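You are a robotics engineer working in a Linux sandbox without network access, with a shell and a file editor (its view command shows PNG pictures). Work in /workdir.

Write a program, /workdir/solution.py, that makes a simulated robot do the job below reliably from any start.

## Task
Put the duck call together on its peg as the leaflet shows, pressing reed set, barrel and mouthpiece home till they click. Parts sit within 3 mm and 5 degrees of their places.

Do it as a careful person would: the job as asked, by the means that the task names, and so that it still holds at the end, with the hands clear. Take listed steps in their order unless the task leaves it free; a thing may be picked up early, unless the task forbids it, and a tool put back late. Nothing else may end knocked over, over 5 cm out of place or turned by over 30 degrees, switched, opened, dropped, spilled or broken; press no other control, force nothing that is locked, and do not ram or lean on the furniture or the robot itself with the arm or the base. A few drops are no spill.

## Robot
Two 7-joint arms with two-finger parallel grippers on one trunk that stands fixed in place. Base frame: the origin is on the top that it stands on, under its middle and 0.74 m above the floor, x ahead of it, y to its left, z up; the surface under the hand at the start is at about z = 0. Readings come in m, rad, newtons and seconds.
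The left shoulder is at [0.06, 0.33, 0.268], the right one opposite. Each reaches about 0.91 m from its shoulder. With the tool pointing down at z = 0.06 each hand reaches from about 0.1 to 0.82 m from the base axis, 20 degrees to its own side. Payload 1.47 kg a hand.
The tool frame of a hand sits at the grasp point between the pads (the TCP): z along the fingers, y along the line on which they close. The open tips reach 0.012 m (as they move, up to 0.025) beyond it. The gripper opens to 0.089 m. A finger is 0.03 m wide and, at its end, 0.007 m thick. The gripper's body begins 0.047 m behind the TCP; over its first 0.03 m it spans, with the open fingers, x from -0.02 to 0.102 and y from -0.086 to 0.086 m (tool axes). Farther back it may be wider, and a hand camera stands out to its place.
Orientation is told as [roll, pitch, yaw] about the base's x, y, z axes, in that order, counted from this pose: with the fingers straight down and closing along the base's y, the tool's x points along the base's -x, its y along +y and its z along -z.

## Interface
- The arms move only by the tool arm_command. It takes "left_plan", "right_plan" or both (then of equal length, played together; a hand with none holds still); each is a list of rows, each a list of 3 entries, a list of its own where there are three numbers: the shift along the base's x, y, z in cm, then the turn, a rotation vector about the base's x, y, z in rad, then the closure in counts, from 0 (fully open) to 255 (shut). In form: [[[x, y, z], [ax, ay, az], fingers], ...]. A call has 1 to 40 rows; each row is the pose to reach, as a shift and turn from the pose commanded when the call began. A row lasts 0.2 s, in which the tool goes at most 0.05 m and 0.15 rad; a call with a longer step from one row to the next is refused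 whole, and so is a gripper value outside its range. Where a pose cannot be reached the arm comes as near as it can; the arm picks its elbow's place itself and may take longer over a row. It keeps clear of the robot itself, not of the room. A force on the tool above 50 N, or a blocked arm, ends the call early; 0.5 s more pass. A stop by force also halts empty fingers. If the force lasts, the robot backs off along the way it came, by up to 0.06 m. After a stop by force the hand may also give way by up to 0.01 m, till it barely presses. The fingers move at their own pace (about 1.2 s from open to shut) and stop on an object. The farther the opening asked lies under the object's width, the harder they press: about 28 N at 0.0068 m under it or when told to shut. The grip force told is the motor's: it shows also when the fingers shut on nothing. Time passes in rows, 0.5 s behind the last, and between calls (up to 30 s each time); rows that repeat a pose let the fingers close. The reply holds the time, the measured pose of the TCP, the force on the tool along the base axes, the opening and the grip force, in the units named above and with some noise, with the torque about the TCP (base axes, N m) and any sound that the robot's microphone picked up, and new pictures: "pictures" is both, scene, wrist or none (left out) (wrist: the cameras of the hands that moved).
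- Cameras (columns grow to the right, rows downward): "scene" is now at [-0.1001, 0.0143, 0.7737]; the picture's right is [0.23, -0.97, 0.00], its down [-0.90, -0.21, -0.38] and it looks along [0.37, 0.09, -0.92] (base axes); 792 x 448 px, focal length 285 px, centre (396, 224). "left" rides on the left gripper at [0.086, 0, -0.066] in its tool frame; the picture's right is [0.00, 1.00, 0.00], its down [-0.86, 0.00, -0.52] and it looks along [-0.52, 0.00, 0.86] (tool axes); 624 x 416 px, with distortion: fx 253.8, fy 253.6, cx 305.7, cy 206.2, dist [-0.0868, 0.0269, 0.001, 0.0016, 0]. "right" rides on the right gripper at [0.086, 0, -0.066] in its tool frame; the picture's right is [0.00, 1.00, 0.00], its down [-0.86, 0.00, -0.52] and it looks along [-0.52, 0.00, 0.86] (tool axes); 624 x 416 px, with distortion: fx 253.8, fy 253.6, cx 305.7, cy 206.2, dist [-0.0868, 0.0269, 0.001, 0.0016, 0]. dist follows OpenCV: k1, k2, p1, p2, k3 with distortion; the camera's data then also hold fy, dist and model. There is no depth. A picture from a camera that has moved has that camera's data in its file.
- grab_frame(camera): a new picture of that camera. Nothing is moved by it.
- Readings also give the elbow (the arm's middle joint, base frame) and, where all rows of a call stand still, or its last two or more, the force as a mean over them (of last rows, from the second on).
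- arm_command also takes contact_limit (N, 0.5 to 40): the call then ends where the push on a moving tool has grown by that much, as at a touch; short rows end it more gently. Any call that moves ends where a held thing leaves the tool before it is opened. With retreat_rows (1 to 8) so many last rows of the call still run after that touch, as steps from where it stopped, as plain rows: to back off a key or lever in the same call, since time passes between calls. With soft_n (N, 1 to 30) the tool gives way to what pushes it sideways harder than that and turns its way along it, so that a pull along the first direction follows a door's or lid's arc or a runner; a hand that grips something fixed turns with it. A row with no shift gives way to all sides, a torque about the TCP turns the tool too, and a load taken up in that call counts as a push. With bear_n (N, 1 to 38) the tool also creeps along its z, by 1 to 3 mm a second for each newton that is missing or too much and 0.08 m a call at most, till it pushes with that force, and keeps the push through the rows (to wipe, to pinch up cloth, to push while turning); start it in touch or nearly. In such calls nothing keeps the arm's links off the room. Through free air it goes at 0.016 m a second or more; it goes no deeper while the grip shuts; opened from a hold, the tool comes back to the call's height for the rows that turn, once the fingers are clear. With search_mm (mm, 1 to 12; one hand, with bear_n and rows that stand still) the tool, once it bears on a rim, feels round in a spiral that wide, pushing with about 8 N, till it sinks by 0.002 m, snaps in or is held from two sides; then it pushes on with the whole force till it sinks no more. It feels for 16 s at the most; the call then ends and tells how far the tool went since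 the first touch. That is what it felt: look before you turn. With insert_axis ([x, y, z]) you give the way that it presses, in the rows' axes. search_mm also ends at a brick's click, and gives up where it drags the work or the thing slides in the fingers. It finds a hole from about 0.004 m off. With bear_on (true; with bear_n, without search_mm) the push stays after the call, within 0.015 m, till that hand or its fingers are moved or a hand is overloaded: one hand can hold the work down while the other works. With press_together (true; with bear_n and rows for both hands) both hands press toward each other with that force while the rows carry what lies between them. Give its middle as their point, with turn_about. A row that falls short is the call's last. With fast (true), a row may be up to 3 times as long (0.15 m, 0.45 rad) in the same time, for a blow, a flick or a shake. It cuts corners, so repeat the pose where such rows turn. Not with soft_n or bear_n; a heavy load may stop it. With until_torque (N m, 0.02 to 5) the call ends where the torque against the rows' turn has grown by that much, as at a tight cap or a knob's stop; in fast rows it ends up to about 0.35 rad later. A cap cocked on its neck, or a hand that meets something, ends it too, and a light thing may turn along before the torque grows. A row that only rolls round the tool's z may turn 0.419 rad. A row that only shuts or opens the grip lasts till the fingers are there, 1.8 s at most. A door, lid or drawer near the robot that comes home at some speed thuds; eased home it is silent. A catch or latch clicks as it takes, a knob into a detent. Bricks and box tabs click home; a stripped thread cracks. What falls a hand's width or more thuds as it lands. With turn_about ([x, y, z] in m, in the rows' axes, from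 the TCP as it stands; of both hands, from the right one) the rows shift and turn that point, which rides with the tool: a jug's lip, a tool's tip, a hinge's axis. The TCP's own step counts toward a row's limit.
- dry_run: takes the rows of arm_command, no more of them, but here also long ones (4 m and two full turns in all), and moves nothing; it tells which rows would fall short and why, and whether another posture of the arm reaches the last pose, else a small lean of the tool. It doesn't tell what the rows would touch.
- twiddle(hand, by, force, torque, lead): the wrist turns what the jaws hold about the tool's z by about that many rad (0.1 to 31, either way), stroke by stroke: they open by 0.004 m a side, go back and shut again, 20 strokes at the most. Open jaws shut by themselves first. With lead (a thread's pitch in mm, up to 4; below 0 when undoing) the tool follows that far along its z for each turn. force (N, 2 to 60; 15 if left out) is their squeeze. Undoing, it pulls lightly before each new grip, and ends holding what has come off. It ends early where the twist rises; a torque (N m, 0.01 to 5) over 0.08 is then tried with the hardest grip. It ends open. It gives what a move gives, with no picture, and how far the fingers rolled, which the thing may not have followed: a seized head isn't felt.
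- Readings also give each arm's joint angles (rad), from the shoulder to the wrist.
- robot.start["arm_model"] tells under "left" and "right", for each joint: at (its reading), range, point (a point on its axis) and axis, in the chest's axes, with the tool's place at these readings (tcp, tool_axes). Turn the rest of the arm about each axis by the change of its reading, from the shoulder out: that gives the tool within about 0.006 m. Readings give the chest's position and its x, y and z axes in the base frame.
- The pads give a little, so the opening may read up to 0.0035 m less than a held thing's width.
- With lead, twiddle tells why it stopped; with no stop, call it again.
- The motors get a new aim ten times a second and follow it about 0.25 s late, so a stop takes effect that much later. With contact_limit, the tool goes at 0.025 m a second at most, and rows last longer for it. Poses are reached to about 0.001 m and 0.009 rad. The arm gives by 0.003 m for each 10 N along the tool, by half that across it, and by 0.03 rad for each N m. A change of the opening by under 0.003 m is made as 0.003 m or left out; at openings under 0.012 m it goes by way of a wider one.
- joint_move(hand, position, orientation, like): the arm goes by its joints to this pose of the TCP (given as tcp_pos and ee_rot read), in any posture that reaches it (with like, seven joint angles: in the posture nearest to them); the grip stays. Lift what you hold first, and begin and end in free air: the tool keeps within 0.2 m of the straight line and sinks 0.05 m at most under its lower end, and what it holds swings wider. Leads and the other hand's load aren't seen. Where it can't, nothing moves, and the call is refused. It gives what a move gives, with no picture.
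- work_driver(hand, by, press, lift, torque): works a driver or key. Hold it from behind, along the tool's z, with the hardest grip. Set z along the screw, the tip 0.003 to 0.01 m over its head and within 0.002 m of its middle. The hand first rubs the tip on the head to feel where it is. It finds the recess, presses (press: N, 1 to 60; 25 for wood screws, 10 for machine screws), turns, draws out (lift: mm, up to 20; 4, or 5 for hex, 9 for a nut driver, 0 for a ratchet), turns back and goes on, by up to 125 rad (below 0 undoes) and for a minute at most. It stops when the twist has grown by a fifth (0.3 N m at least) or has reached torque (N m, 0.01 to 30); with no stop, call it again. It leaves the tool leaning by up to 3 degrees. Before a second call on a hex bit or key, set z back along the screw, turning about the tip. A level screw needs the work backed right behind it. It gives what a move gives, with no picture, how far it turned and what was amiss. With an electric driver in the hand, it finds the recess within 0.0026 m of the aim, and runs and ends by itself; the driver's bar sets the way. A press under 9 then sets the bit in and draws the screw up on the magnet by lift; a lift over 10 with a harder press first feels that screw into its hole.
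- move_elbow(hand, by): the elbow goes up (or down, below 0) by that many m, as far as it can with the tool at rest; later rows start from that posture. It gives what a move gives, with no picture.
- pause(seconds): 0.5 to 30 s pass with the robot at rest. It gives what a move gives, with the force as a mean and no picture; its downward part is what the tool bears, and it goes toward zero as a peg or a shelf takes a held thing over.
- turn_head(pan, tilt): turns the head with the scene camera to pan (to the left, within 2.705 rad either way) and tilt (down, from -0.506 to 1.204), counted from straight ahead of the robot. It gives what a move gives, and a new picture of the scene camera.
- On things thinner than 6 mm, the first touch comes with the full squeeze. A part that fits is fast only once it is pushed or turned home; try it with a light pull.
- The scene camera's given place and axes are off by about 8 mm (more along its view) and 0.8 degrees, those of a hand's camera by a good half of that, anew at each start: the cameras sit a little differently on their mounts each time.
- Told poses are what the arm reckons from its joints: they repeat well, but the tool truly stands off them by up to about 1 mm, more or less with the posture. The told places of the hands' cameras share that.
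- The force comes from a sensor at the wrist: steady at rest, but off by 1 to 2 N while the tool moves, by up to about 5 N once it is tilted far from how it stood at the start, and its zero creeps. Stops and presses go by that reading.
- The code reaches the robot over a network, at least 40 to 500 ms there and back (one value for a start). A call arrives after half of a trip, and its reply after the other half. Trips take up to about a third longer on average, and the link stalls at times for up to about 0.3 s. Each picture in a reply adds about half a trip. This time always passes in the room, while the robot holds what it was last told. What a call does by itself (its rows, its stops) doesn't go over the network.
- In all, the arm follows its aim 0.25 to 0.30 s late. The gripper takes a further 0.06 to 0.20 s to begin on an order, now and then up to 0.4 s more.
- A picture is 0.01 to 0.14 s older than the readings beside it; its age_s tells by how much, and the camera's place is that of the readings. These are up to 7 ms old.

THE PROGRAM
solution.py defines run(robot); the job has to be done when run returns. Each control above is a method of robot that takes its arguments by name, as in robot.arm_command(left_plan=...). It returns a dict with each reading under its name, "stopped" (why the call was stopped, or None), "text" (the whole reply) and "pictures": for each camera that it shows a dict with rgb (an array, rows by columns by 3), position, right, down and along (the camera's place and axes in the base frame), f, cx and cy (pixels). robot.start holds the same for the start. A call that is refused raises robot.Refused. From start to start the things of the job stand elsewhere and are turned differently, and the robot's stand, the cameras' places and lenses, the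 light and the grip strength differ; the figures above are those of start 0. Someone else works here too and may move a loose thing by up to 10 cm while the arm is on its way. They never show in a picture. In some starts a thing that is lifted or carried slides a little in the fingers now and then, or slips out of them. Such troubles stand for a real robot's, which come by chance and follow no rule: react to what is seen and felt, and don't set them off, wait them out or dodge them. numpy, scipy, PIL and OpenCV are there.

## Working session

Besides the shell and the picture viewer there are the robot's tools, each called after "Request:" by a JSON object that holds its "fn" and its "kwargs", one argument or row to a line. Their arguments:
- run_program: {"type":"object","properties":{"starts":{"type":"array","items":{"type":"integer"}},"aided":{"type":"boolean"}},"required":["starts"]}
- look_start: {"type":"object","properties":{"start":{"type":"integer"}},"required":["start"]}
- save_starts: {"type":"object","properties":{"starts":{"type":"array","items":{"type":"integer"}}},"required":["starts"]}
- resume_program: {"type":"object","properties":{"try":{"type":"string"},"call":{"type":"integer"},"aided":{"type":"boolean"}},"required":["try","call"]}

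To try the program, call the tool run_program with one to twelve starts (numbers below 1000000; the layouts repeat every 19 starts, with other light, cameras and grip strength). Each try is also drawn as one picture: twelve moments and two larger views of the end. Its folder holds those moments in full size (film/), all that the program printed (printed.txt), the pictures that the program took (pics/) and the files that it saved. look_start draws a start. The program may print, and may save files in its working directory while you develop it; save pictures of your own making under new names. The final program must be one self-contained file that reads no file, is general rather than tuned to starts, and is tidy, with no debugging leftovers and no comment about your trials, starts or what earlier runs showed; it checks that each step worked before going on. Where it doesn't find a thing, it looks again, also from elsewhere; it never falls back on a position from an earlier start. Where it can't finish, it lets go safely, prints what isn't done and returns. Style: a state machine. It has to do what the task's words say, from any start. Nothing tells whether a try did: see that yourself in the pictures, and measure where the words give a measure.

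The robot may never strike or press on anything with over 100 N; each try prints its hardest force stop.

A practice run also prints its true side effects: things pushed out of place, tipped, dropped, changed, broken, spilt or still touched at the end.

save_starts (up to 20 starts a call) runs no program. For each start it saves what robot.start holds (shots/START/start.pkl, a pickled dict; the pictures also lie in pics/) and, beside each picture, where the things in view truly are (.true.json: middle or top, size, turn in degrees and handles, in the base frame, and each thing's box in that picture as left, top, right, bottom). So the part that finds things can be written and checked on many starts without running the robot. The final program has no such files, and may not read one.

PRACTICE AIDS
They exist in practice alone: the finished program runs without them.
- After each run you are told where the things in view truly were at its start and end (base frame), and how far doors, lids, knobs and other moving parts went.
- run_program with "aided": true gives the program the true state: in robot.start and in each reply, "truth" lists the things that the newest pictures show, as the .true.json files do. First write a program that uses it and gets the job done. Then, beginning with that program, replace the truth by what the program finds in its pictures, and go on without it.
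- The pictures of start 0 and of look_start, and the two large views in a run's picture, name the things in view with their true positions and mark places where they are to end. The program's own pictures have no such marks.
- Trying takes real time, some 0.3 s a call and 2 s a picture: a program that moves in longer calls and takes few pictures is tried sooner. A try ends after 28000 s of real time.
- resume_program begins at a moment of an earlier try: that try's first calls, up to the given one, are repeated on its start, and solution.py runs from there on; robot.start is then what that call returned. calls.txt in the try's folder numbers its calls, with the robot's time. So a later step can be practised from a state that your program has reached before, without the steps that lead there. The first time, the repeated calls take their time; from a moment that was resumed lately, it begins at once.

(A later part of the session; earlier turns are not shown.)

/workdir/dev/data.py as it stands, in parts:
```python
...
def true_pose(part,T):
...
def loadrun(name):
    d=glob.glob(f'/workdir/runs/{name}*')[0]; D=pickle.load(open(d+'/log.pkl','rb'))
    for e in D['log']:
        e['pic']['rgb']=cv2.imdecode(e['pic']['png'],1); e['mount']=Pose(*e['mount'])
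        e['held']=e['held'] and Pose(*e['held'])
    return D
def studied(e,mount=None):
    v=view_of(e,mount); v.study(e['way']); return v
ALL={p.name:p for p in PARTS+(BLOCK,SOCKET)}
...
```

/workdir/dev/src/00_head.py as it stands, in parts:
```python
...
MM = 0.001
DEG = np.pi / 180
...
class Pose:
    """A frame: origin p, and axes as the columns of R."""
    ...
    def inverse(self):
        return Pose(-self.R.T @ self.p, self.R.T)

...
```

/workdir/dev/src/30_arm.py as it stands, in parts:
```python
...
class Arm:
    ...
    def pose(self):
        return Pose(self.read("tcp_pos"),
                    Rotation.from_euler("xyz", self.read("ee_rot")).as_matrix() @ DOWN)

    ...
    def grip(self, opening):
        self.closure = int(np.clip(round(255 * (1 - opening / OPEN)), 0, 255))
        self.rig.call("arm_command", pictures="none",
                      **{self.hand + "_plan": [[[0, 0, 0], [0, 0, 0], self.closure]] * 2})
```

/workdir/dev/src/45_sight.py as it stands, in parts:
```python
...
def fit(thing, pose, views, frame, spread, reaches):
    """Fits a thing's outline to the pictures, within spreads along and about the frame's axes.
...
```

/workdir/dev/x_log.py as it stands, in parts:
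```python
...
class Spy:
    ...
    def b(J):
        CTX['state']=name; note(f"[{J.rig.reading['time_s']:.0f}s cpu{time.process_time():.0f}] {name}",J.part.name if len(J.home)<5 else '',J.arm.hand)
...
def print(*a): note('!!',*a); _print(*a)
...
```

View /workdir/view/a.png

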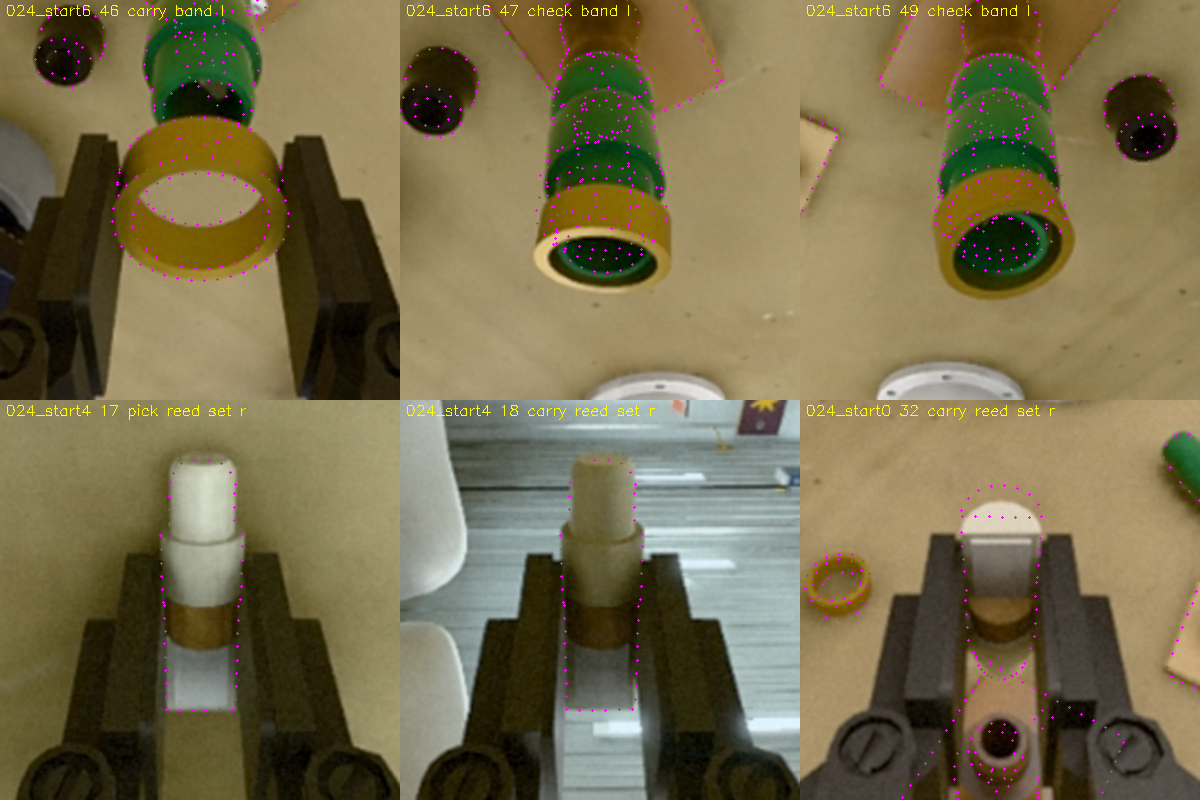

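```bash
cd /workdir/dev && cat > t27.py <<'EOF'
from data import *
def in_hand(part,held,view,wide):
    v=view; pose=v.tool@held; frame=Pose(pose((0,0,part.grip.mean())),v.tool.R)
    spread=(0.002,0.0005,0.002,0.005,0.06,0.005)
    P,s=fit(part,pose,[v],frame,spread,np.array((3,2,1,1,1) if wide else (1,1,1))*MM)
    return v.tool.inverse()@P,s
def rel(part,a,b):
    g=(0,0,part.grip.mean()); d=(b(g)-a(g))*1e3; r=np.cross(a.axis,b.axis)[1]/DEG
    return f'[{d[0]:+.1f} {d[1]:+.1f} {d[2]:+.1f} {r:+.1f}]'
for run in sys.argv[1:]:
  for d in sorted(glob.glob(f'/workdir/runs/{run}*')):
    L=loadrun(d.split('/')[-1])['log']
    for i,e in enumerate(L):
        if e['tag']!='carry' or not L[i-1]['held']: continue
        part=ALL[e['part']]; e0=L[i-1]; v0,v1=studied(e0),studied(e)
        h0,s0=in_hand(part,e0['held'],v0,False); h1,s1=in_hand(part,h0,v1,True)
        T0,T1=[v.tool.inverse()@true_pose(part,x['truth']) for v,x in((v0,e0),(v1,e))]
        print(d[-8:],i,part.name[:4],'first',rel(part,e0['held'],h0),f'{s0:.2f} diff',rel(part,h0,h1),f'{s1:.2f} true',rel(part,T0,T1))
EOF
python3 t27.py 022_start[234] 024
```

```text
2_start2 13 inse first [-0.1 -0.0 +0.4 +1.2] 0.87 diff [-0.5 -0.0 +0.4 +0.1] 0.80 true [-0.0 -0.3 +0.1 -0.2]
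2_start2 18 reed first [+0.0 -0.1 -0.4 -1.1] 0.82 diff [+0.2 -0.0 +1.3 +1.7] 0.64 true [+0.1 +0.3 +0.7 +0.7]
2_start3 13 inse first [+0.5 -0.1 -0.7 +1.3] 0.81 diff [+0.1 +0.0 -0.2 -0.4] 0.82 true [-0.4 +0.9 -0.0 +0.1]
2_start3 18 reed first [+0.1 -0.0 -0.4 -0.9] 0.86 diff [+0.1 -0.1 +0.9 +1.4] 0.62 true [+0.6 -0.2 -0.3 -0.4]
2_start3 28 barr first [+0.9 -0.3 -1.7 +0.1] 0.95 diff [+0.3 +0.0 -0.3 -0.2] 0.92 true [+0.3 +0.5 -0.1 -0.8]
2_start3 35 band first [+0.1 -0.0 -0.1 +0.5] 0.84 diff [-1.1 +0.0 +0.7 -2.0] 0.77 true [-0.1 -0.3 +0.2 -0.0]
2_start3 40 mout first [+0.0 -0.1 +0.1 +0.8] 0.93 diff [-0.2 -0.0 -0.1 -0.6] 0.99 true [-0.6 +0.6 +0.1 +0.4]
2_start4 17 inse first [+1.4 -0.1 -0.5 +0.5] 0.89 diff [-0.3 -0.0 +0.3 +0.1] 0.83 true [-0.7 -0.0 +0.0 -0.0]
2_start4 22 reed first [+0.3 +0.1 -0.6 +1.7] 0.91 diff [-0.6 -0.1 +1.1 -1.6] 0.84 true [+0.9 +0.2 +0.2 +0.5]
4_start0 22 inse first [+0.1 +0.3 -1.0 -0.9] 0.69 diff [+0.0 -0.0 +0.1 +0.8] 0.80 true [+15.4 -1.1 -7.2 +3.6]
4_start0 32 reed first [+0.1 +0.2 -0.9 -1.1] 0.76 diff [+1.8 -0.3 +1.7 +0.7] 0.36 true [-1.2 -0.1 -1.3 -3.4]
4_start0 41 barr first [+1.2 +0.1 -1.1 +1.4] 0.81 diff [+0.4 -0.1 -1.1 +2.5] 0.86 true [-0.1 -1.0 -0.9 -3.0]
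4_start0 47 band first [+0.4 -0.1 -0.3 +0.6] 0.70 diff [-2.1 +0.1 +2.2 -1.4] 0.53 true [+0.6 -0.0 +0.1 -0.1]
4_start0 52 mout first [+0.0 -0.0 +0.2 +1.0] 0.76 diff [-0.3 +0.0 +0.4 +0.1] 0.81 true [+0.4 +0.7 +0.3 +0.0]
4_start4 13 inse first [+0.1 -0.0 +0.0 +1.1] 0.84 diff [+0.2 -0.2 -0.3 -0.8] 0.82 true [-0.6 -0.3 +0.8 -0.2]
4_start4 18 reed first [-0.4 +0.2 +0.0 +0.3] 0.74 diff [+1.2 -0.0 +1.3 -4.1] 0.93 true [+0.2 -0.2 -0.5 +10.1]
4_start4 26 barr first [+1.9 -0.2 -1.7 +0.8] 0.72 diff [-0.0 +0.1 +0.1 +0.3] 0.84 true [+0.3 -0.1 +0.4 -0.4]
4_start4 32 band first [+0.3 -0.0 -0.5 +0.8] 0.86 diff [-1.1 +0.0 +1.2 -2.9] 0.52 true [+0.3 -0.5 -0.2 -0.1]
4_start4 37 mout first [+0.2 +0.0 -0.1 +0.2] 0.98 diff [-0.2 +0.0 +0.3 +0.2] 1.00 true [+0.4 -0.3 +0.9 +0.1]
4_start5 13 inse first [-0.9 -0.1 +1.0 +1.3] 0.77 diff [-1.2 +0.0 +1.6 +0.7] 0.72 true [-0.3 +0.2 +1.4 +0.2]
4_start5 18 reed first [+0.7 +0.0 -1.0 -0.5] 0.77 diff [-1.4 -0.1 +0.7 +1.1] 0.87 true [-0.9 -0.1 +0.2 -0.5]
4_start5 27 barr first [+0.4 -0.2 -0.3 +0.1] 0.84 diff [+0.1 +0.5 +0.2 +0.5] 0.65 true [-0.0 +0.6 +0.4 +0.4]
4_start5 36 band first [-0.2 -0.0 +0.4 +1.7] 0.79 diff [-0.7 -0.1 +0.5 -5.0] 0.60 true [-0.1 -0.1 +0.3 +0.0]
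4_start5 41 mout first [-0.1 +0.0 +0.2 +0.7] 0.90 diff [-0.2 -0.0 +0.2 +0.4] 0.95 true [+0.3 -0.0 +0.4 +0.1]
4_start6 13 inse first [+0.5 -0.0 -0.0 +1.4] 0.82 diff [-0.1 -0.1 +0.0 -0.4] 0.77 true [+0.5 -0.5 +0.8 +0.1]
4_start6 27 reed first [+0.9 -0.3 -1.3 +1.2] 0.60 diff [+1.1 -1.3 -0.9 +2.6] 0.55 true [-0.8 +0.0 +0.6 +0.0]
4_start6 40 barr first [+1.0 -0.0 -1.7 +0.5] 0.85 diff [+0.8 -0.2 -1.1 +0.5] 0.70 true [+0.7 -0.2 -0.8 -0.0]
4_start6 46 band first [+0.9 -0.1 -0.7 +1.4] 0.81 diff [-1.1 +0.0 +1.1 -3.8] 0.62 true [-0.2 +0.4 +0.4 -0.1]
4_start6 53 band first [+0.4 -0.1 -0.1 +4.1] 0.61 diff [-0.9 +0.1 +0.8 -1.7] 0.54 true [-0.1 +0.0 -0.2 +17.6]
4_start6 58 mout first [+0.1 -0.1 -0.0 +0.8] 0.75 diff [+0.3 +0.1 +0.5 +2.9] 0.84 true [+0.2 +0.4 -0.9 -0.5]
4_start7 13 inse first [+0.9 -0.1 -0.3 +1.3] 0.76 diff [-0.1 -0.2 +0.0 -0.6] 0.79 true [-0.7 +0.3 +0.7 +0.1]
4_start7 18 reed first [+1.5 -0.1 -1.7 +0.1] 0.79 diff [+1.4 +0.1 +0.0 +4.0] 0.64 true [+1.3 +0.2 -0.6 +0.1]
4_start7 28 barr first [+1.2 -0.1 -0.6 +0.2] 0.86 diff [+0.0 +0.3 -0.1 -1.3] 0.63 true [-0.3 -0.9 -1.0 -0.3]
4_start7 36 band first [+0.6 -0.1 -0.5 -0.1] 0.63 diff [-0.5 +0.0 +0.4 -2.5] 0.55 true [+0.4 -0.1 -0.3 +0.1]
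4_start7 41 mout first [+0.6 -0.1 -0.2 +1.3] 0.83 diff [-0.4 +0.0 +0.2 -0.1] 0.76 true [-0.2 -0.2 +0.3 +0.2]
4_start8 13 inse first [+0.8 -0.0 -0.4 +1.0] 0.84 diff [-0.3 +0.0 +0.2 -0.0] 0.79 true [+0.4 -0.4 +0.9 -0.1]
4_start8 18 reed first [+0.5 -0.2 -0.8 +2.8] 0.92 diff [-0.2 +0.0 +0.3 -0.5] 0.97 true [+0.3 +0.5 -0.1 +0.1]
4_start8 29 barr first [-0.0 +0.0 -0.1 +0.0] 0.87 diff [-0.3 +0.0 +0.2 +2.4] 0.63 true [-0.9 +0.2 -1.2 -0.1]
4_start8 34 band first [-0.3 +0.0 +0.3 -0.1] 0.55 diff [+0.3 -0.1 +0.1 +0.4] 0.53 true [+0.2 +0.7 +0.2 +0.0]
4_start8 39 mout first [+0.6 -0.1 -0.3 +0.7] 0.76 diff [+0.0 +0.0 -0.3 -0.6] 0.76 true [+0.2 +0.1 +0.7 -0.1]
```

```bash
cd /workdir && wc -l dev/src/* && cat dev/build.sh
```

```text
   81 dev/src/00_head.py
  107 dev/src/10_kin.py
   45 dev/src/20_world.py
  105 dev/src/25_parts.py
  288 dev/src/30_arm.py
  225 dev/src/40_view.py
  125 dev/src/45_sight.py
   79 dev/src/47_mount.py
   69 dev/src/50_grasp.py
  147 dev/src/60_scene.py
  469 dev/src/70_job.py
 1740 total
#!/bin/bash
# build.sh [extra test file]: concatenates the sources (and a test driver) into solution.py
cd /workdir; cat dev/src/*.py $@ > solution.py; python3 -m py_compile solution.py
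```

```bash
cd /workdir && cat dev/src/70_job*
```

```text
# ---------------------------------------------------------------- the job

ON_STACK = ("stack", BLOCK.name)
# Where a hand's camera surveys from (ahead, to the hand's own side, up), and its tilt.
SURVEY = [((0.25, 0.48, 0.45), 0), ((0.58, 0.15, 0.46), 28 * DEG), ((0.25, 0.10, 0.43), 0)]
FURTHER = [((0.36, 0.0, 0.43), 0), ((0.12, 0.14, 0.43), 0), ((0.36, 0.3, 0.43), 0),
           ((0.6, 0.35, 0.45), 0), ((-0.05, 0.17, 0.45), 0), ((-0.15, 0.5, 0.45), 0)]


class Job:
    """The state machine: each state is a method that returns the next one."""

    MOST_STEPS, MOST_SETBACKS = 110, 9

    def __init__(self, robot):
        self.rig = Rig(robot)
        self.scene = Scene(self.rig)
        self.arm = self.rig.arms["left"]
        self.home = []          # the parts that are home and checked
        self.grasp = None
        self.held = None        # the held part's pose in the tool frame
        self.width = 0.0        # the opening at which it was taken
        self.seat = None        # the tool's pose with the held part home
        self.clicked = False
        self.turned = False     # whether the reed set is turned as on the leaflet
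        self.setbacks = self.misses = self.presses = self.turns = 0

    @property
    def part(self):
        return PARTS[len(self.home)]

    @property
    def loose(self):
        return [part for part in PARTS if part not in self.scene.stack]

    def run(self):
        state = self.survey
        for _ in range(self.MOST_STEPS):
            try:
                state = state()
            except (Setback, self.rig.robot.Refused) as trouble:
                print(f"{state.__name__}: {trouble}")
                self.setbacks += 1
                state = self.recover if self.setbacks < self.MOST_SETBACKS else None
            if state is None:
                break
        self.leave()

    # -- states

    def survey(self):
        """Finds the cameras' mounts, the things on the bench and the free space over it."""
        views = []
        for arm in self.rig.arms.values():
            self.use(arm)
            own = [view for place in SURVEY for view in self.overlook(*place)]
            arm.mount = own and calibrate(own) or NOMINAL_MOUNT
            if arm.mount is NOMINAL_MOUNT:
                raise Setback(f"the {arm.hand} camera could not be calibrated")
            for view in own:
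                view.mount = arm.mount
                view.study(view.in_the_way)
            views += own
        self.scene.update(views, (BLOCK, SOCKET))
        if BLOCK not in self.scene.places:
            raise Setback("the peg block was not found")
        self.scene.update(views, self.loose)
        self.scene.carve(views)
        return self.sight_peg

    def sight_peg(self):
        """Measures the peg's place closely, from opposite sides with each hand."""
        views, pose = [], self.scene.places[BLOCK]
        for arm in (self.arm, self.arm.other):
            self.use(arm)
            for heading in (0.5 * np.pi, -0.5 * np.pi):
                self.look_from([viewpoint(pose((0, 0, 0.03)), 0.19, 20 * DEG, heading + off, arm.mount)
                                for off in (0, 0.3, -0.3)])
                views.append(self.scene.look(arm))
        self.scene.update(views, [BLOCK, SOCKET] + self.loose)
        if BLOCK not in self.scene.places:
            raise Setback("the peg block was not seen again")
        return self.seek

    def seek(self):
        """Looks over the bench, from ever more places, till the next part has been seen."""
        views = []
        for place in [SURVEY[2]] + FURTHER + SURVEY[:2]:
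            for arm in (self.arm, self.arm.other):
                if self.part in self.scene.places:
                    return self.approach
                self.use(arm)
                views = views[-2:] + self.overlook(*place)
                if views:
                    self.scene.update(views, self.loose)
                    self.scene.carve(views[-1:])
        raise Setback(f"the {self.part.name} was not found")

    def approach(self):
        """Chooses a hand and a grasp, goes over the part and makes sure that it is still there."""
        part = self.part
        pose = self.scene.places[part]
        plan = self.plan_grasp(part, pose)
        if plan is None:
            del self.scene.places[part]
            raise Setback(f"no way to take the {part.name} was found")
        arm, self.grasp, q, way = plan
        self.use(arm)
        arm.grip(self.grasp.wide)
        if not arm.begin(q, way):
            return self.approach
        self.scene.update([self.scene.look(arm, 0.2)], self.loose, closely=part)
        if part not in self.scene.places:
            return self.seek
        return self.pick if self.same_place(pose, self.scene.places[part], 4 * MM) else self.approach

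    def pick(self):
        """Lowers the open fingers round the part, looks once more, grips and lifts."""
        arm, part, grasp, hover = self.arm, self.part, self.grasp, self.arm.pose
        pose = self.scene.places[part]
        tool = grasp_frame(pose) @ grasp.tool
        way, fine = arm.follow(arm.q[None], [tool])
        if not fine[0] or arm.gap(way[:, 0], touch=("bench", part.name)).min() < -1.5 * MM:
            arm.failed.append(arm.q)
            return self.approach
        arm.settle(tool, step=0.004, contact_limit=7)
        view = self.scene.look(arm, 0.1)
        self.scene.allow_for([view], but=part)
        seen, score = fit_resting(part, pose, [view])
        if score < 0.3 or not self.same_place(pose, seen, 3 * MM):
            self.misses += 1
            arm.settle(hover)
            self.scene.update([self.scene.look(arm, 0.2)], self.loose)
            return self.seek
        arm.grip(0)
        held, self.width = arm.pose.inverse() @ seen, arm.opening
        del self.scene.places[part]
        self.scene.publish()
        if abs(self.width - grasp.width) > 4 * MM:
            arm.grip(grasp.wide)
            raise Setback(f"the fingers did not shut on the {part.name}")
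        self.held = self.squared(held)
        arm.load = part.balls(self.held)
        self.scene.look(arm, 0.0)
        arm.settle(hover)
        self.check_grip()
        return self.carry if grasp.kind else self.set_down

    def carry(self):
        """Takes the part over the stack."""
        ways = self.ways_home(self.held)
        chosen = self.arm.reach(ways, touch=ON_STACK)
        self.check_grip()
        if chosen is None:
            return self.set_down
        self.seat = ways[chosen][-1]
        self.scene.look(self.arm, 0.0)
        return self.fit_on

    def fit_on(self):
        """Feels the part into its place, presses it if it has to click, and lets go."""
        arm, part, seat = self.arm, self.part, self.seat
        above = arm.pose
        entry = seat.shifted((part.clear - part.seat + 3 * MM) * Z)
        self.clicked, clicks = False, self.rig.clicks
        sideways = unit(seat.R[:, 1] * (1, 1, 0))
        for offset in np.array([(0, 0), (1.5, 0), (-1.5, 0), (0, 1.5), (0, -1.5), (3, 0), (-3, 0)]) * MM:
            arm.settle(entry.shifted(offset @ (np.cross(sideways, Z), sideways)), step=0.005)
            self.check_grip()
            zero = self.rest_force()
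            self.feel_down(seat.p[2] - 1.5 * MM, 3.5, zero)
            self.check_grip()
            if arm.pose.p[2] - seat.p[2] < part.inside:
                break
        else:
            arm.settle(above)
            return self.set_down
        if part.clicks:
            self.feel_down(seat.p[2] - 3 * MM, 17, zero)
            self.clicked = self.rig.clicks > clicks
        self.ease_off(zero)
        self.let_go(self.grasp.wide)
        self.scene.stack[part] = Pose(self.scene.peg + part.seat * Z)
        self.scene.publish()
        arm.settle(arm.pose.shifted(self.headroom(part) * Z))
        self.presses = 0
        return self.check

    def check(self):
        """Looks whether the part is on the stack and down in its place."""
        part = self.part
        pose = self.see_on_stack(part)
        if pose is None:
            del self.scene.stack[part]
            raise Setback(f"the {part.name} is not on the stack")
        self.scene.stack[part] = pose
        self.scene.publish()
        if not (self.clicked and self.is_down(part, pose, 2) if part.clicks else self.is_down(part, pose)):
            return self.press
        self.home.append(part)
        self.misses = 0
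        return self.align if part is REED else self.seek if self.loose else None

    def press(self):
        """Presses the part home from above with the shut fingertips."""
        arm, part = self.arm, self.part
        self.presses += 1
        if self.presses > 2 or part is BAND:
            self.scene.places[part] = self.scene.stack.pop(part)
            self.scene.publish()
            return self.approach
        top = self.scene.stack[part]((0, 0, part.length))
        arm.grip(0)
        tools = [Pose(top + tip_reach(0) * Z, turn(Z * heading) @ DOWN) for heading in HEADINGS]
        chosen = arm.reach([[tool.shifted(0.025 * Z), tool] for tool in tools], touch=ON_STACK)
        if chosen is None:
            raise Setback("the top of the stack could not be reached")
        above, clicks = arm.pose, self.rig.clicks
        arm.settle(tools[chosen].shifted(5 * MM * Z))
        level = part.seat + part.length + tip_reach(0)
        self.feel_down(level - 4 * MM, 28 if part.clicks else 5, self.rest_force())
        self.clicked = self.rig.clicks > clicks or abs(arm.pose.p[2] - level) < 2.5 * MM
        arm.settle(above)
        return self.check

    def align(self):
        """Turns the reed set till its reed faces the robot square to the block, as on the leaflet."""
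        arm, stack = self.arm, self.scene.stack
        facing = heading_of(stack[REED].R[:, 0])
        view = self.view_of_top(REED, 12 * DEG, facing + np.array((0, 0.25, -0.25, 0.5, -0.5)))
        pose, score = self.scene.fit_on_stack(REED, [view])
        self.turns += 1
        if score < 0.3:
            raise Setback("the reed set was not seen on the stack")
        stack[REED] = pose
        toward = self.scene.places[BLOCK].R[:, 0]
        error = wrap(heading_of(toward * -np.sign(toward[0])) - heading_of(pose.R[:, 0]))
        self.turned = abs(error) < 1.5 * DEG
        if self.turned or self.turns > 5:
            return self.seek
        if abs(wrap(heading_of(pose.R[:, 0]) - facing)) > 0.5:      # it is measured from its round side
            return self.align
        wide = REED.width + 0.016
        arm.grip(wide)
        at = self.scene.peg + (REED.seat + 0.02 + tip_reach(REED.width)) * Z
        for stroke in (error, error / 2, error / 4):
            ways = [[Pose(at + rise * Z, turn(Z * (heading + share * stroke)) @ DOWN)
                     for rise, share in ((0.055, 0), (0, 0), (0, 0.5), (0, 1), (0.055, 1))]
                    for heading in HEADINGS]
            chosen = arm.reach(ways, touch=ON_STACK)
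            if chosen is not None:
                break
        else:
            raise Setback("the reed set could not be reached from above")
        arm.settle(ways[chosen][1], step=0.004, contact_limit=6)
        arm.grip(0)
        for tool in ways[chosen][2:4]:
            arm.settle(tool)
        arm.grip(wide)
        stack[REED] = pose.turned(Z * stroke, pose.p)
        arm.settle(ways[chosen][4])
        return self.align

    def set_down(self):
        """Puts the part on a free spot, upright if it can be, to be taken anew."""
        arm, part, held = self.arm, self.part, self.held
        axis, across_axis = held.axis, np.cross(held.axis, Y)
        ups = [(axis, 0.0)] if part.stands and abs(axis[1]) < 0.5 else []
        ups += [(-Z, 1.0)] if abs(axis[1]) > 0.5 else [(s * unit(across_axis), 1.0) for s in (-1, 1)]
        ways, costs = [], []
        for rank, spot in enumerate(self.scene.free_spots(arm.pose.p)):
            for up, cost in ups:
                for heading in HEADINGS:
                    R = turn(Z * heading) @ swing(up, Z)
                    tool = resting(part, R @ held.R, *spot[:2], 0.0) @ held.inverse()
                    if up[2] < 0.2 and tool(hand_balls(self.width)[:, :3])[:, 2].min() > 2 * MM:
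                        ways.append([tool.shifted(0.05 * Z), tool])
                        costs.append(cost + 0.3 * rank + 0.3 * arm.random.random())
        chosen = arm.reach(ways, costs, touch=("bench",)) if ways else None
        self.check_grip()
        if chosen is None:
            raise Setback(f"no place to set the {part.name} down was found")
        self.lower_and_release(ways[chosen][1].p[2] - 0.02)
        self.scene.update([self.scene.look(arm, 0.2)], self.loose)
        return self.seek

    def recover(self):
        """Gets the hand into free air and takes the job up from what is known."""
        arm = self.arm
        if self.held is not None and arm.opening < 0.005:
            self.let_go(OPEN)
        elif self.held is None and arm.closure == 255:
            arm.grip(min(arm.opening + 0.016, OPEN))
        raised = arm.pose.shifted(0.05 * Z)
        if arm.gap(arm.q)[0] < 0.015 and arm.can_glide(raised):
            arm.glide(raised, step=0.005, contact_limit=15)
        self.rig.call("pause", seconds=2)
        if self.held is not None:
            return self.set_down
        if BLOCK not in self.scene.places:
            return self.survey
        if self.part in self.scene.stack:
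            return self.check
        return self.align if self.part is BARREL and not self.turned and self.turns < 6 else self.seek

    def leave(self):
        """Lets go of anything held, takes the hands away and tells what is not done."""
        try:
            if self.held is not None:
                self.lower_and_release(0.02)
            for arm in (self.arm, self.arm.other):
                arm.park()
        except (Setback, self.rig.robot.Refused) as trouble:
            print(f"leave: {trouble}")
        undone = [f"the {part.name} is not home" for part in PARTS if part not in self.home]
        undone += [] if self.turned else ["the reed set is not turned as on the leaflet"]
        print("Not done: " + "; ".join(undone) if undone else "The duck call is together.")

    # -- planning

    def headroom(self, part):
        return part.length - part.grip[0] + 0.025

    def ways_home(self, held):
        part = self.part
        seats = [Pose(self.scene.peg + part.seat * Z, turn(Z * heading)) @ held.inverse()
                 for heading in HEADINGS]
        rise = max(part.clear - part.seat + 0.025, self.headroom(part))
        return [[seat.shifted(rise * Z), seat] for seat in seats]

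    def plan_grasp(self, part, pose):
        """The best (arm, grasp, posture over the part, way down), given the way home with it."""
        frame, touch = grasp_frame(pose), ("bench", part.name)
        if np.linalg.norm((pose.p - self.scene.peg)[:2]) < 0.01:
            touch += ON_STACK
        rise = 0.025 + (self.headroom(part) if abs(pose.axis[2]) > 0.8 else 0.025)
        by_opening = {}
        for grasp in grasps(part, pose):
            tool, balls = frame @ grasp.tool, hand_balls(grasp.wide)
            hover = tool.shifted(rise * Z)
            if self.rig.room_for(tool(balls[:, :3]), balls[:, 3], touch).min() > 0:
                sight = min(self.scene.in_sight(t(NOMINAL_MOUNT.p), part, pose) for t in (tool, hover))
                grasp.cost += 4 * (1 - sight) + min(self.misses, 4) * self.arm.random.random()
                if sight > 0.5:
                    by_opening.setdefault(grasp.wide, []).append((grasp, [hover, tool]))
        options = []
        for wide, group in by_opening.items():
            group = sorted(group, key=lambda g: g[0].cost)[:48]
            for arm in self.rig.arms.values():
                options += [(cost + group[i][0].cost, arm, *group[i], q) for cost, i, q in
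                            arm.options([way for _, way in group], hand_balls(wide), touch, True)]
        onward, best = {}, (np.inf, None)
        for cost, arm, grasp, way, q in sorted(options, key=lambda option: option[0]):
            if cost > best[0]:
                break
            if grasp.kind and (arm, grasp.kind) not in onward:
                held = grasp.tool.inverse()
                carried = np.vstack([hand_balls(grasp.width + 0.01), part.balls(held)])
                homes = arm.options(self.ways_home(held), carried, ON_STACK + (part.name,), True)
                onward[arm, grasp.kind] = 0.5 * homes[0][0] if homes else 9.0
            cost += onward.get((arm, grasp.kind), 8.0)
            best = (cost, (arm, grasp, q, way)) if cost < best[0] else best
        return best[1]

    @staticmethod
    def same_place(a, b, within):
        return np.linalg.norm(a.p - b.p) < within and angle_between(a.axis, b.axis) < 0.12

    def squared(self, held):
        """A part's pose in the tool frame after the pads have centred it and turned it square."""
        middle = held((0, 0, self.part.grip.mean() if self.grasp.kind else self.part.length / 2))
        axis = held.axis * ((0, 1, 0) if abs(held.axis[1]) > 0.7 else (1, 0, 1))
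        return held.turned(turn_of(swing(held.axis, axis)), middle).shifted(-middle[1] * Y)

    # -- looking

    def overlook(self, place, tilt):
        """Looks down from a place on the hand's own side; returns the picture in a list, if any."""
        arm = self.arm
        eye = np.multiply(place, (1, SIDE[arm.hand], 1))
        headings = (np.pi,) if tilt else np.arange(-3, 5) * np.pi / 4
        ways = [[viewpoint(eye, 0.0, tilt, heading, arm.mount)] for heading in headings]
        return [] if arm.reach(ways, np.abs(headings)) is None else [self.scene.look(arm)]

    def look_from(self, tools):
        if self.arm.reach([[tool] for tool in tools]) is None:
            raise Setback("a viewpoint could not be reached")

    def view_of_top(self, part, tilt, headings):
        """A close picture of a part's place on the stack."""
        arm, top = self.arm, self.scene.peg + (part.seat + part.length) * Z
        arm.grip(OPEN)
        self.look_from([viewpoint(top, 0.15, tilt, heading, arm.mount) for heading in headings])
        return self.scene.look(arm, 0.0)

    def see_on_stack(self, part):
        """The part's pose on the stack, or None. Unless plainly home, it is seen from more sides."""
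        views, headings = [], HEADINGS
        while len(views) < 3:
            views.append(self.view_of_top(part, 45 * DEG, headings))
            pose, score = self.scene.fit_on_stack(part, views)
            if score > 0.5 and self.is_down(part, pose):
                break
            headings = headings[np.abs(wrap(headings - heading_of(views[-1].camera.axis))) > 0.8]
        return pose if score > 0.3 else None

    @staticmethod
    def is_down(part, pose, leeway=1):
        return (pose.p[2] - part.seat < leeway * 2.5 * MM
                and angle_between(pose.axis, Z) < leeway * 4 * DEG)

    # -- handling

    def use(self, arm):
        """Makes an arm the working one, with the other out of its way."""
        self.arm = arm.other
        if not arm.other.park():
            arm.park()
            if not arm.other.park():
                raise Setback(f"the {arm.other.hand} arm could not be moved out of the way")
        self.arm = arm

    def check_grip(self):
        if abs(self.arm.opening - self.width) > 3 * MM:
            raise Setback(f"the {self.part.name} slipped in or out of the fingers")

    def rest_force(self):
        self.arm.nudge((0, 0, 0))
        return self.arm.force

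    def feel_down(self, lowest, most, zero):
        """Goes straight down, giving way sideways, till a click, the lowest height for the tool,
        or a standstill under the most force."""
        arm, clicks, stalled = self.arm, self.rig.clicks, 0
        for _ in range(70):
            force, here = arm.force - zero, arm.pose
            if self.rig.clicks > clicks or here.p[2] < lowest + 0.5 * MM or stalled > 1:
                return
            if force[2] < 0.8:
                arm.glide(here.shifted((lowest - here.p[2]) * Z), step=MM, contact_limit=2.5)
                force = self.rest_force() - zero
            yielding = np.clip(force[:2] * 0.13, -0.6, 0.6)
            arm.nudge(np.r_[yielding, -0.8 * (force[2] < most)] * MM)
            stuck = arm.force[2] - zero[2] > most and here.p[2] - arm.pose.p[2] < 0.2 * MM
            stalled = stalled + 1 if stuck else 0

    def ease_off(self, zero):
        """Takes the load off the tool, so that it does not spring when the fingers open."""
        for _ in range(5):
            force = self.arm.force - zero
            if np.linalg.norm(force) > 1.5:
                self.arm.nudge(force * (0.12, 0.12, 0.18) * MM)

    def let_go(self, opening):
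        self.arm.grip(opening)
        self.held, self.arm.load = None, np.zeros((0, 4))

    def lower_and_release(self, lowest):
        arm, zero = self.arm, self.rest_force()
        self.feel_down(lowest, 2, zero)
        self.ease_off(zero)
        self.let_go(min(max(arm.opening, self.width) + 0.02, OPEN))
        arm.settle(arm.pose.shifted(0.07 * Z))


def run(robot):
    Job(robot).run()
```

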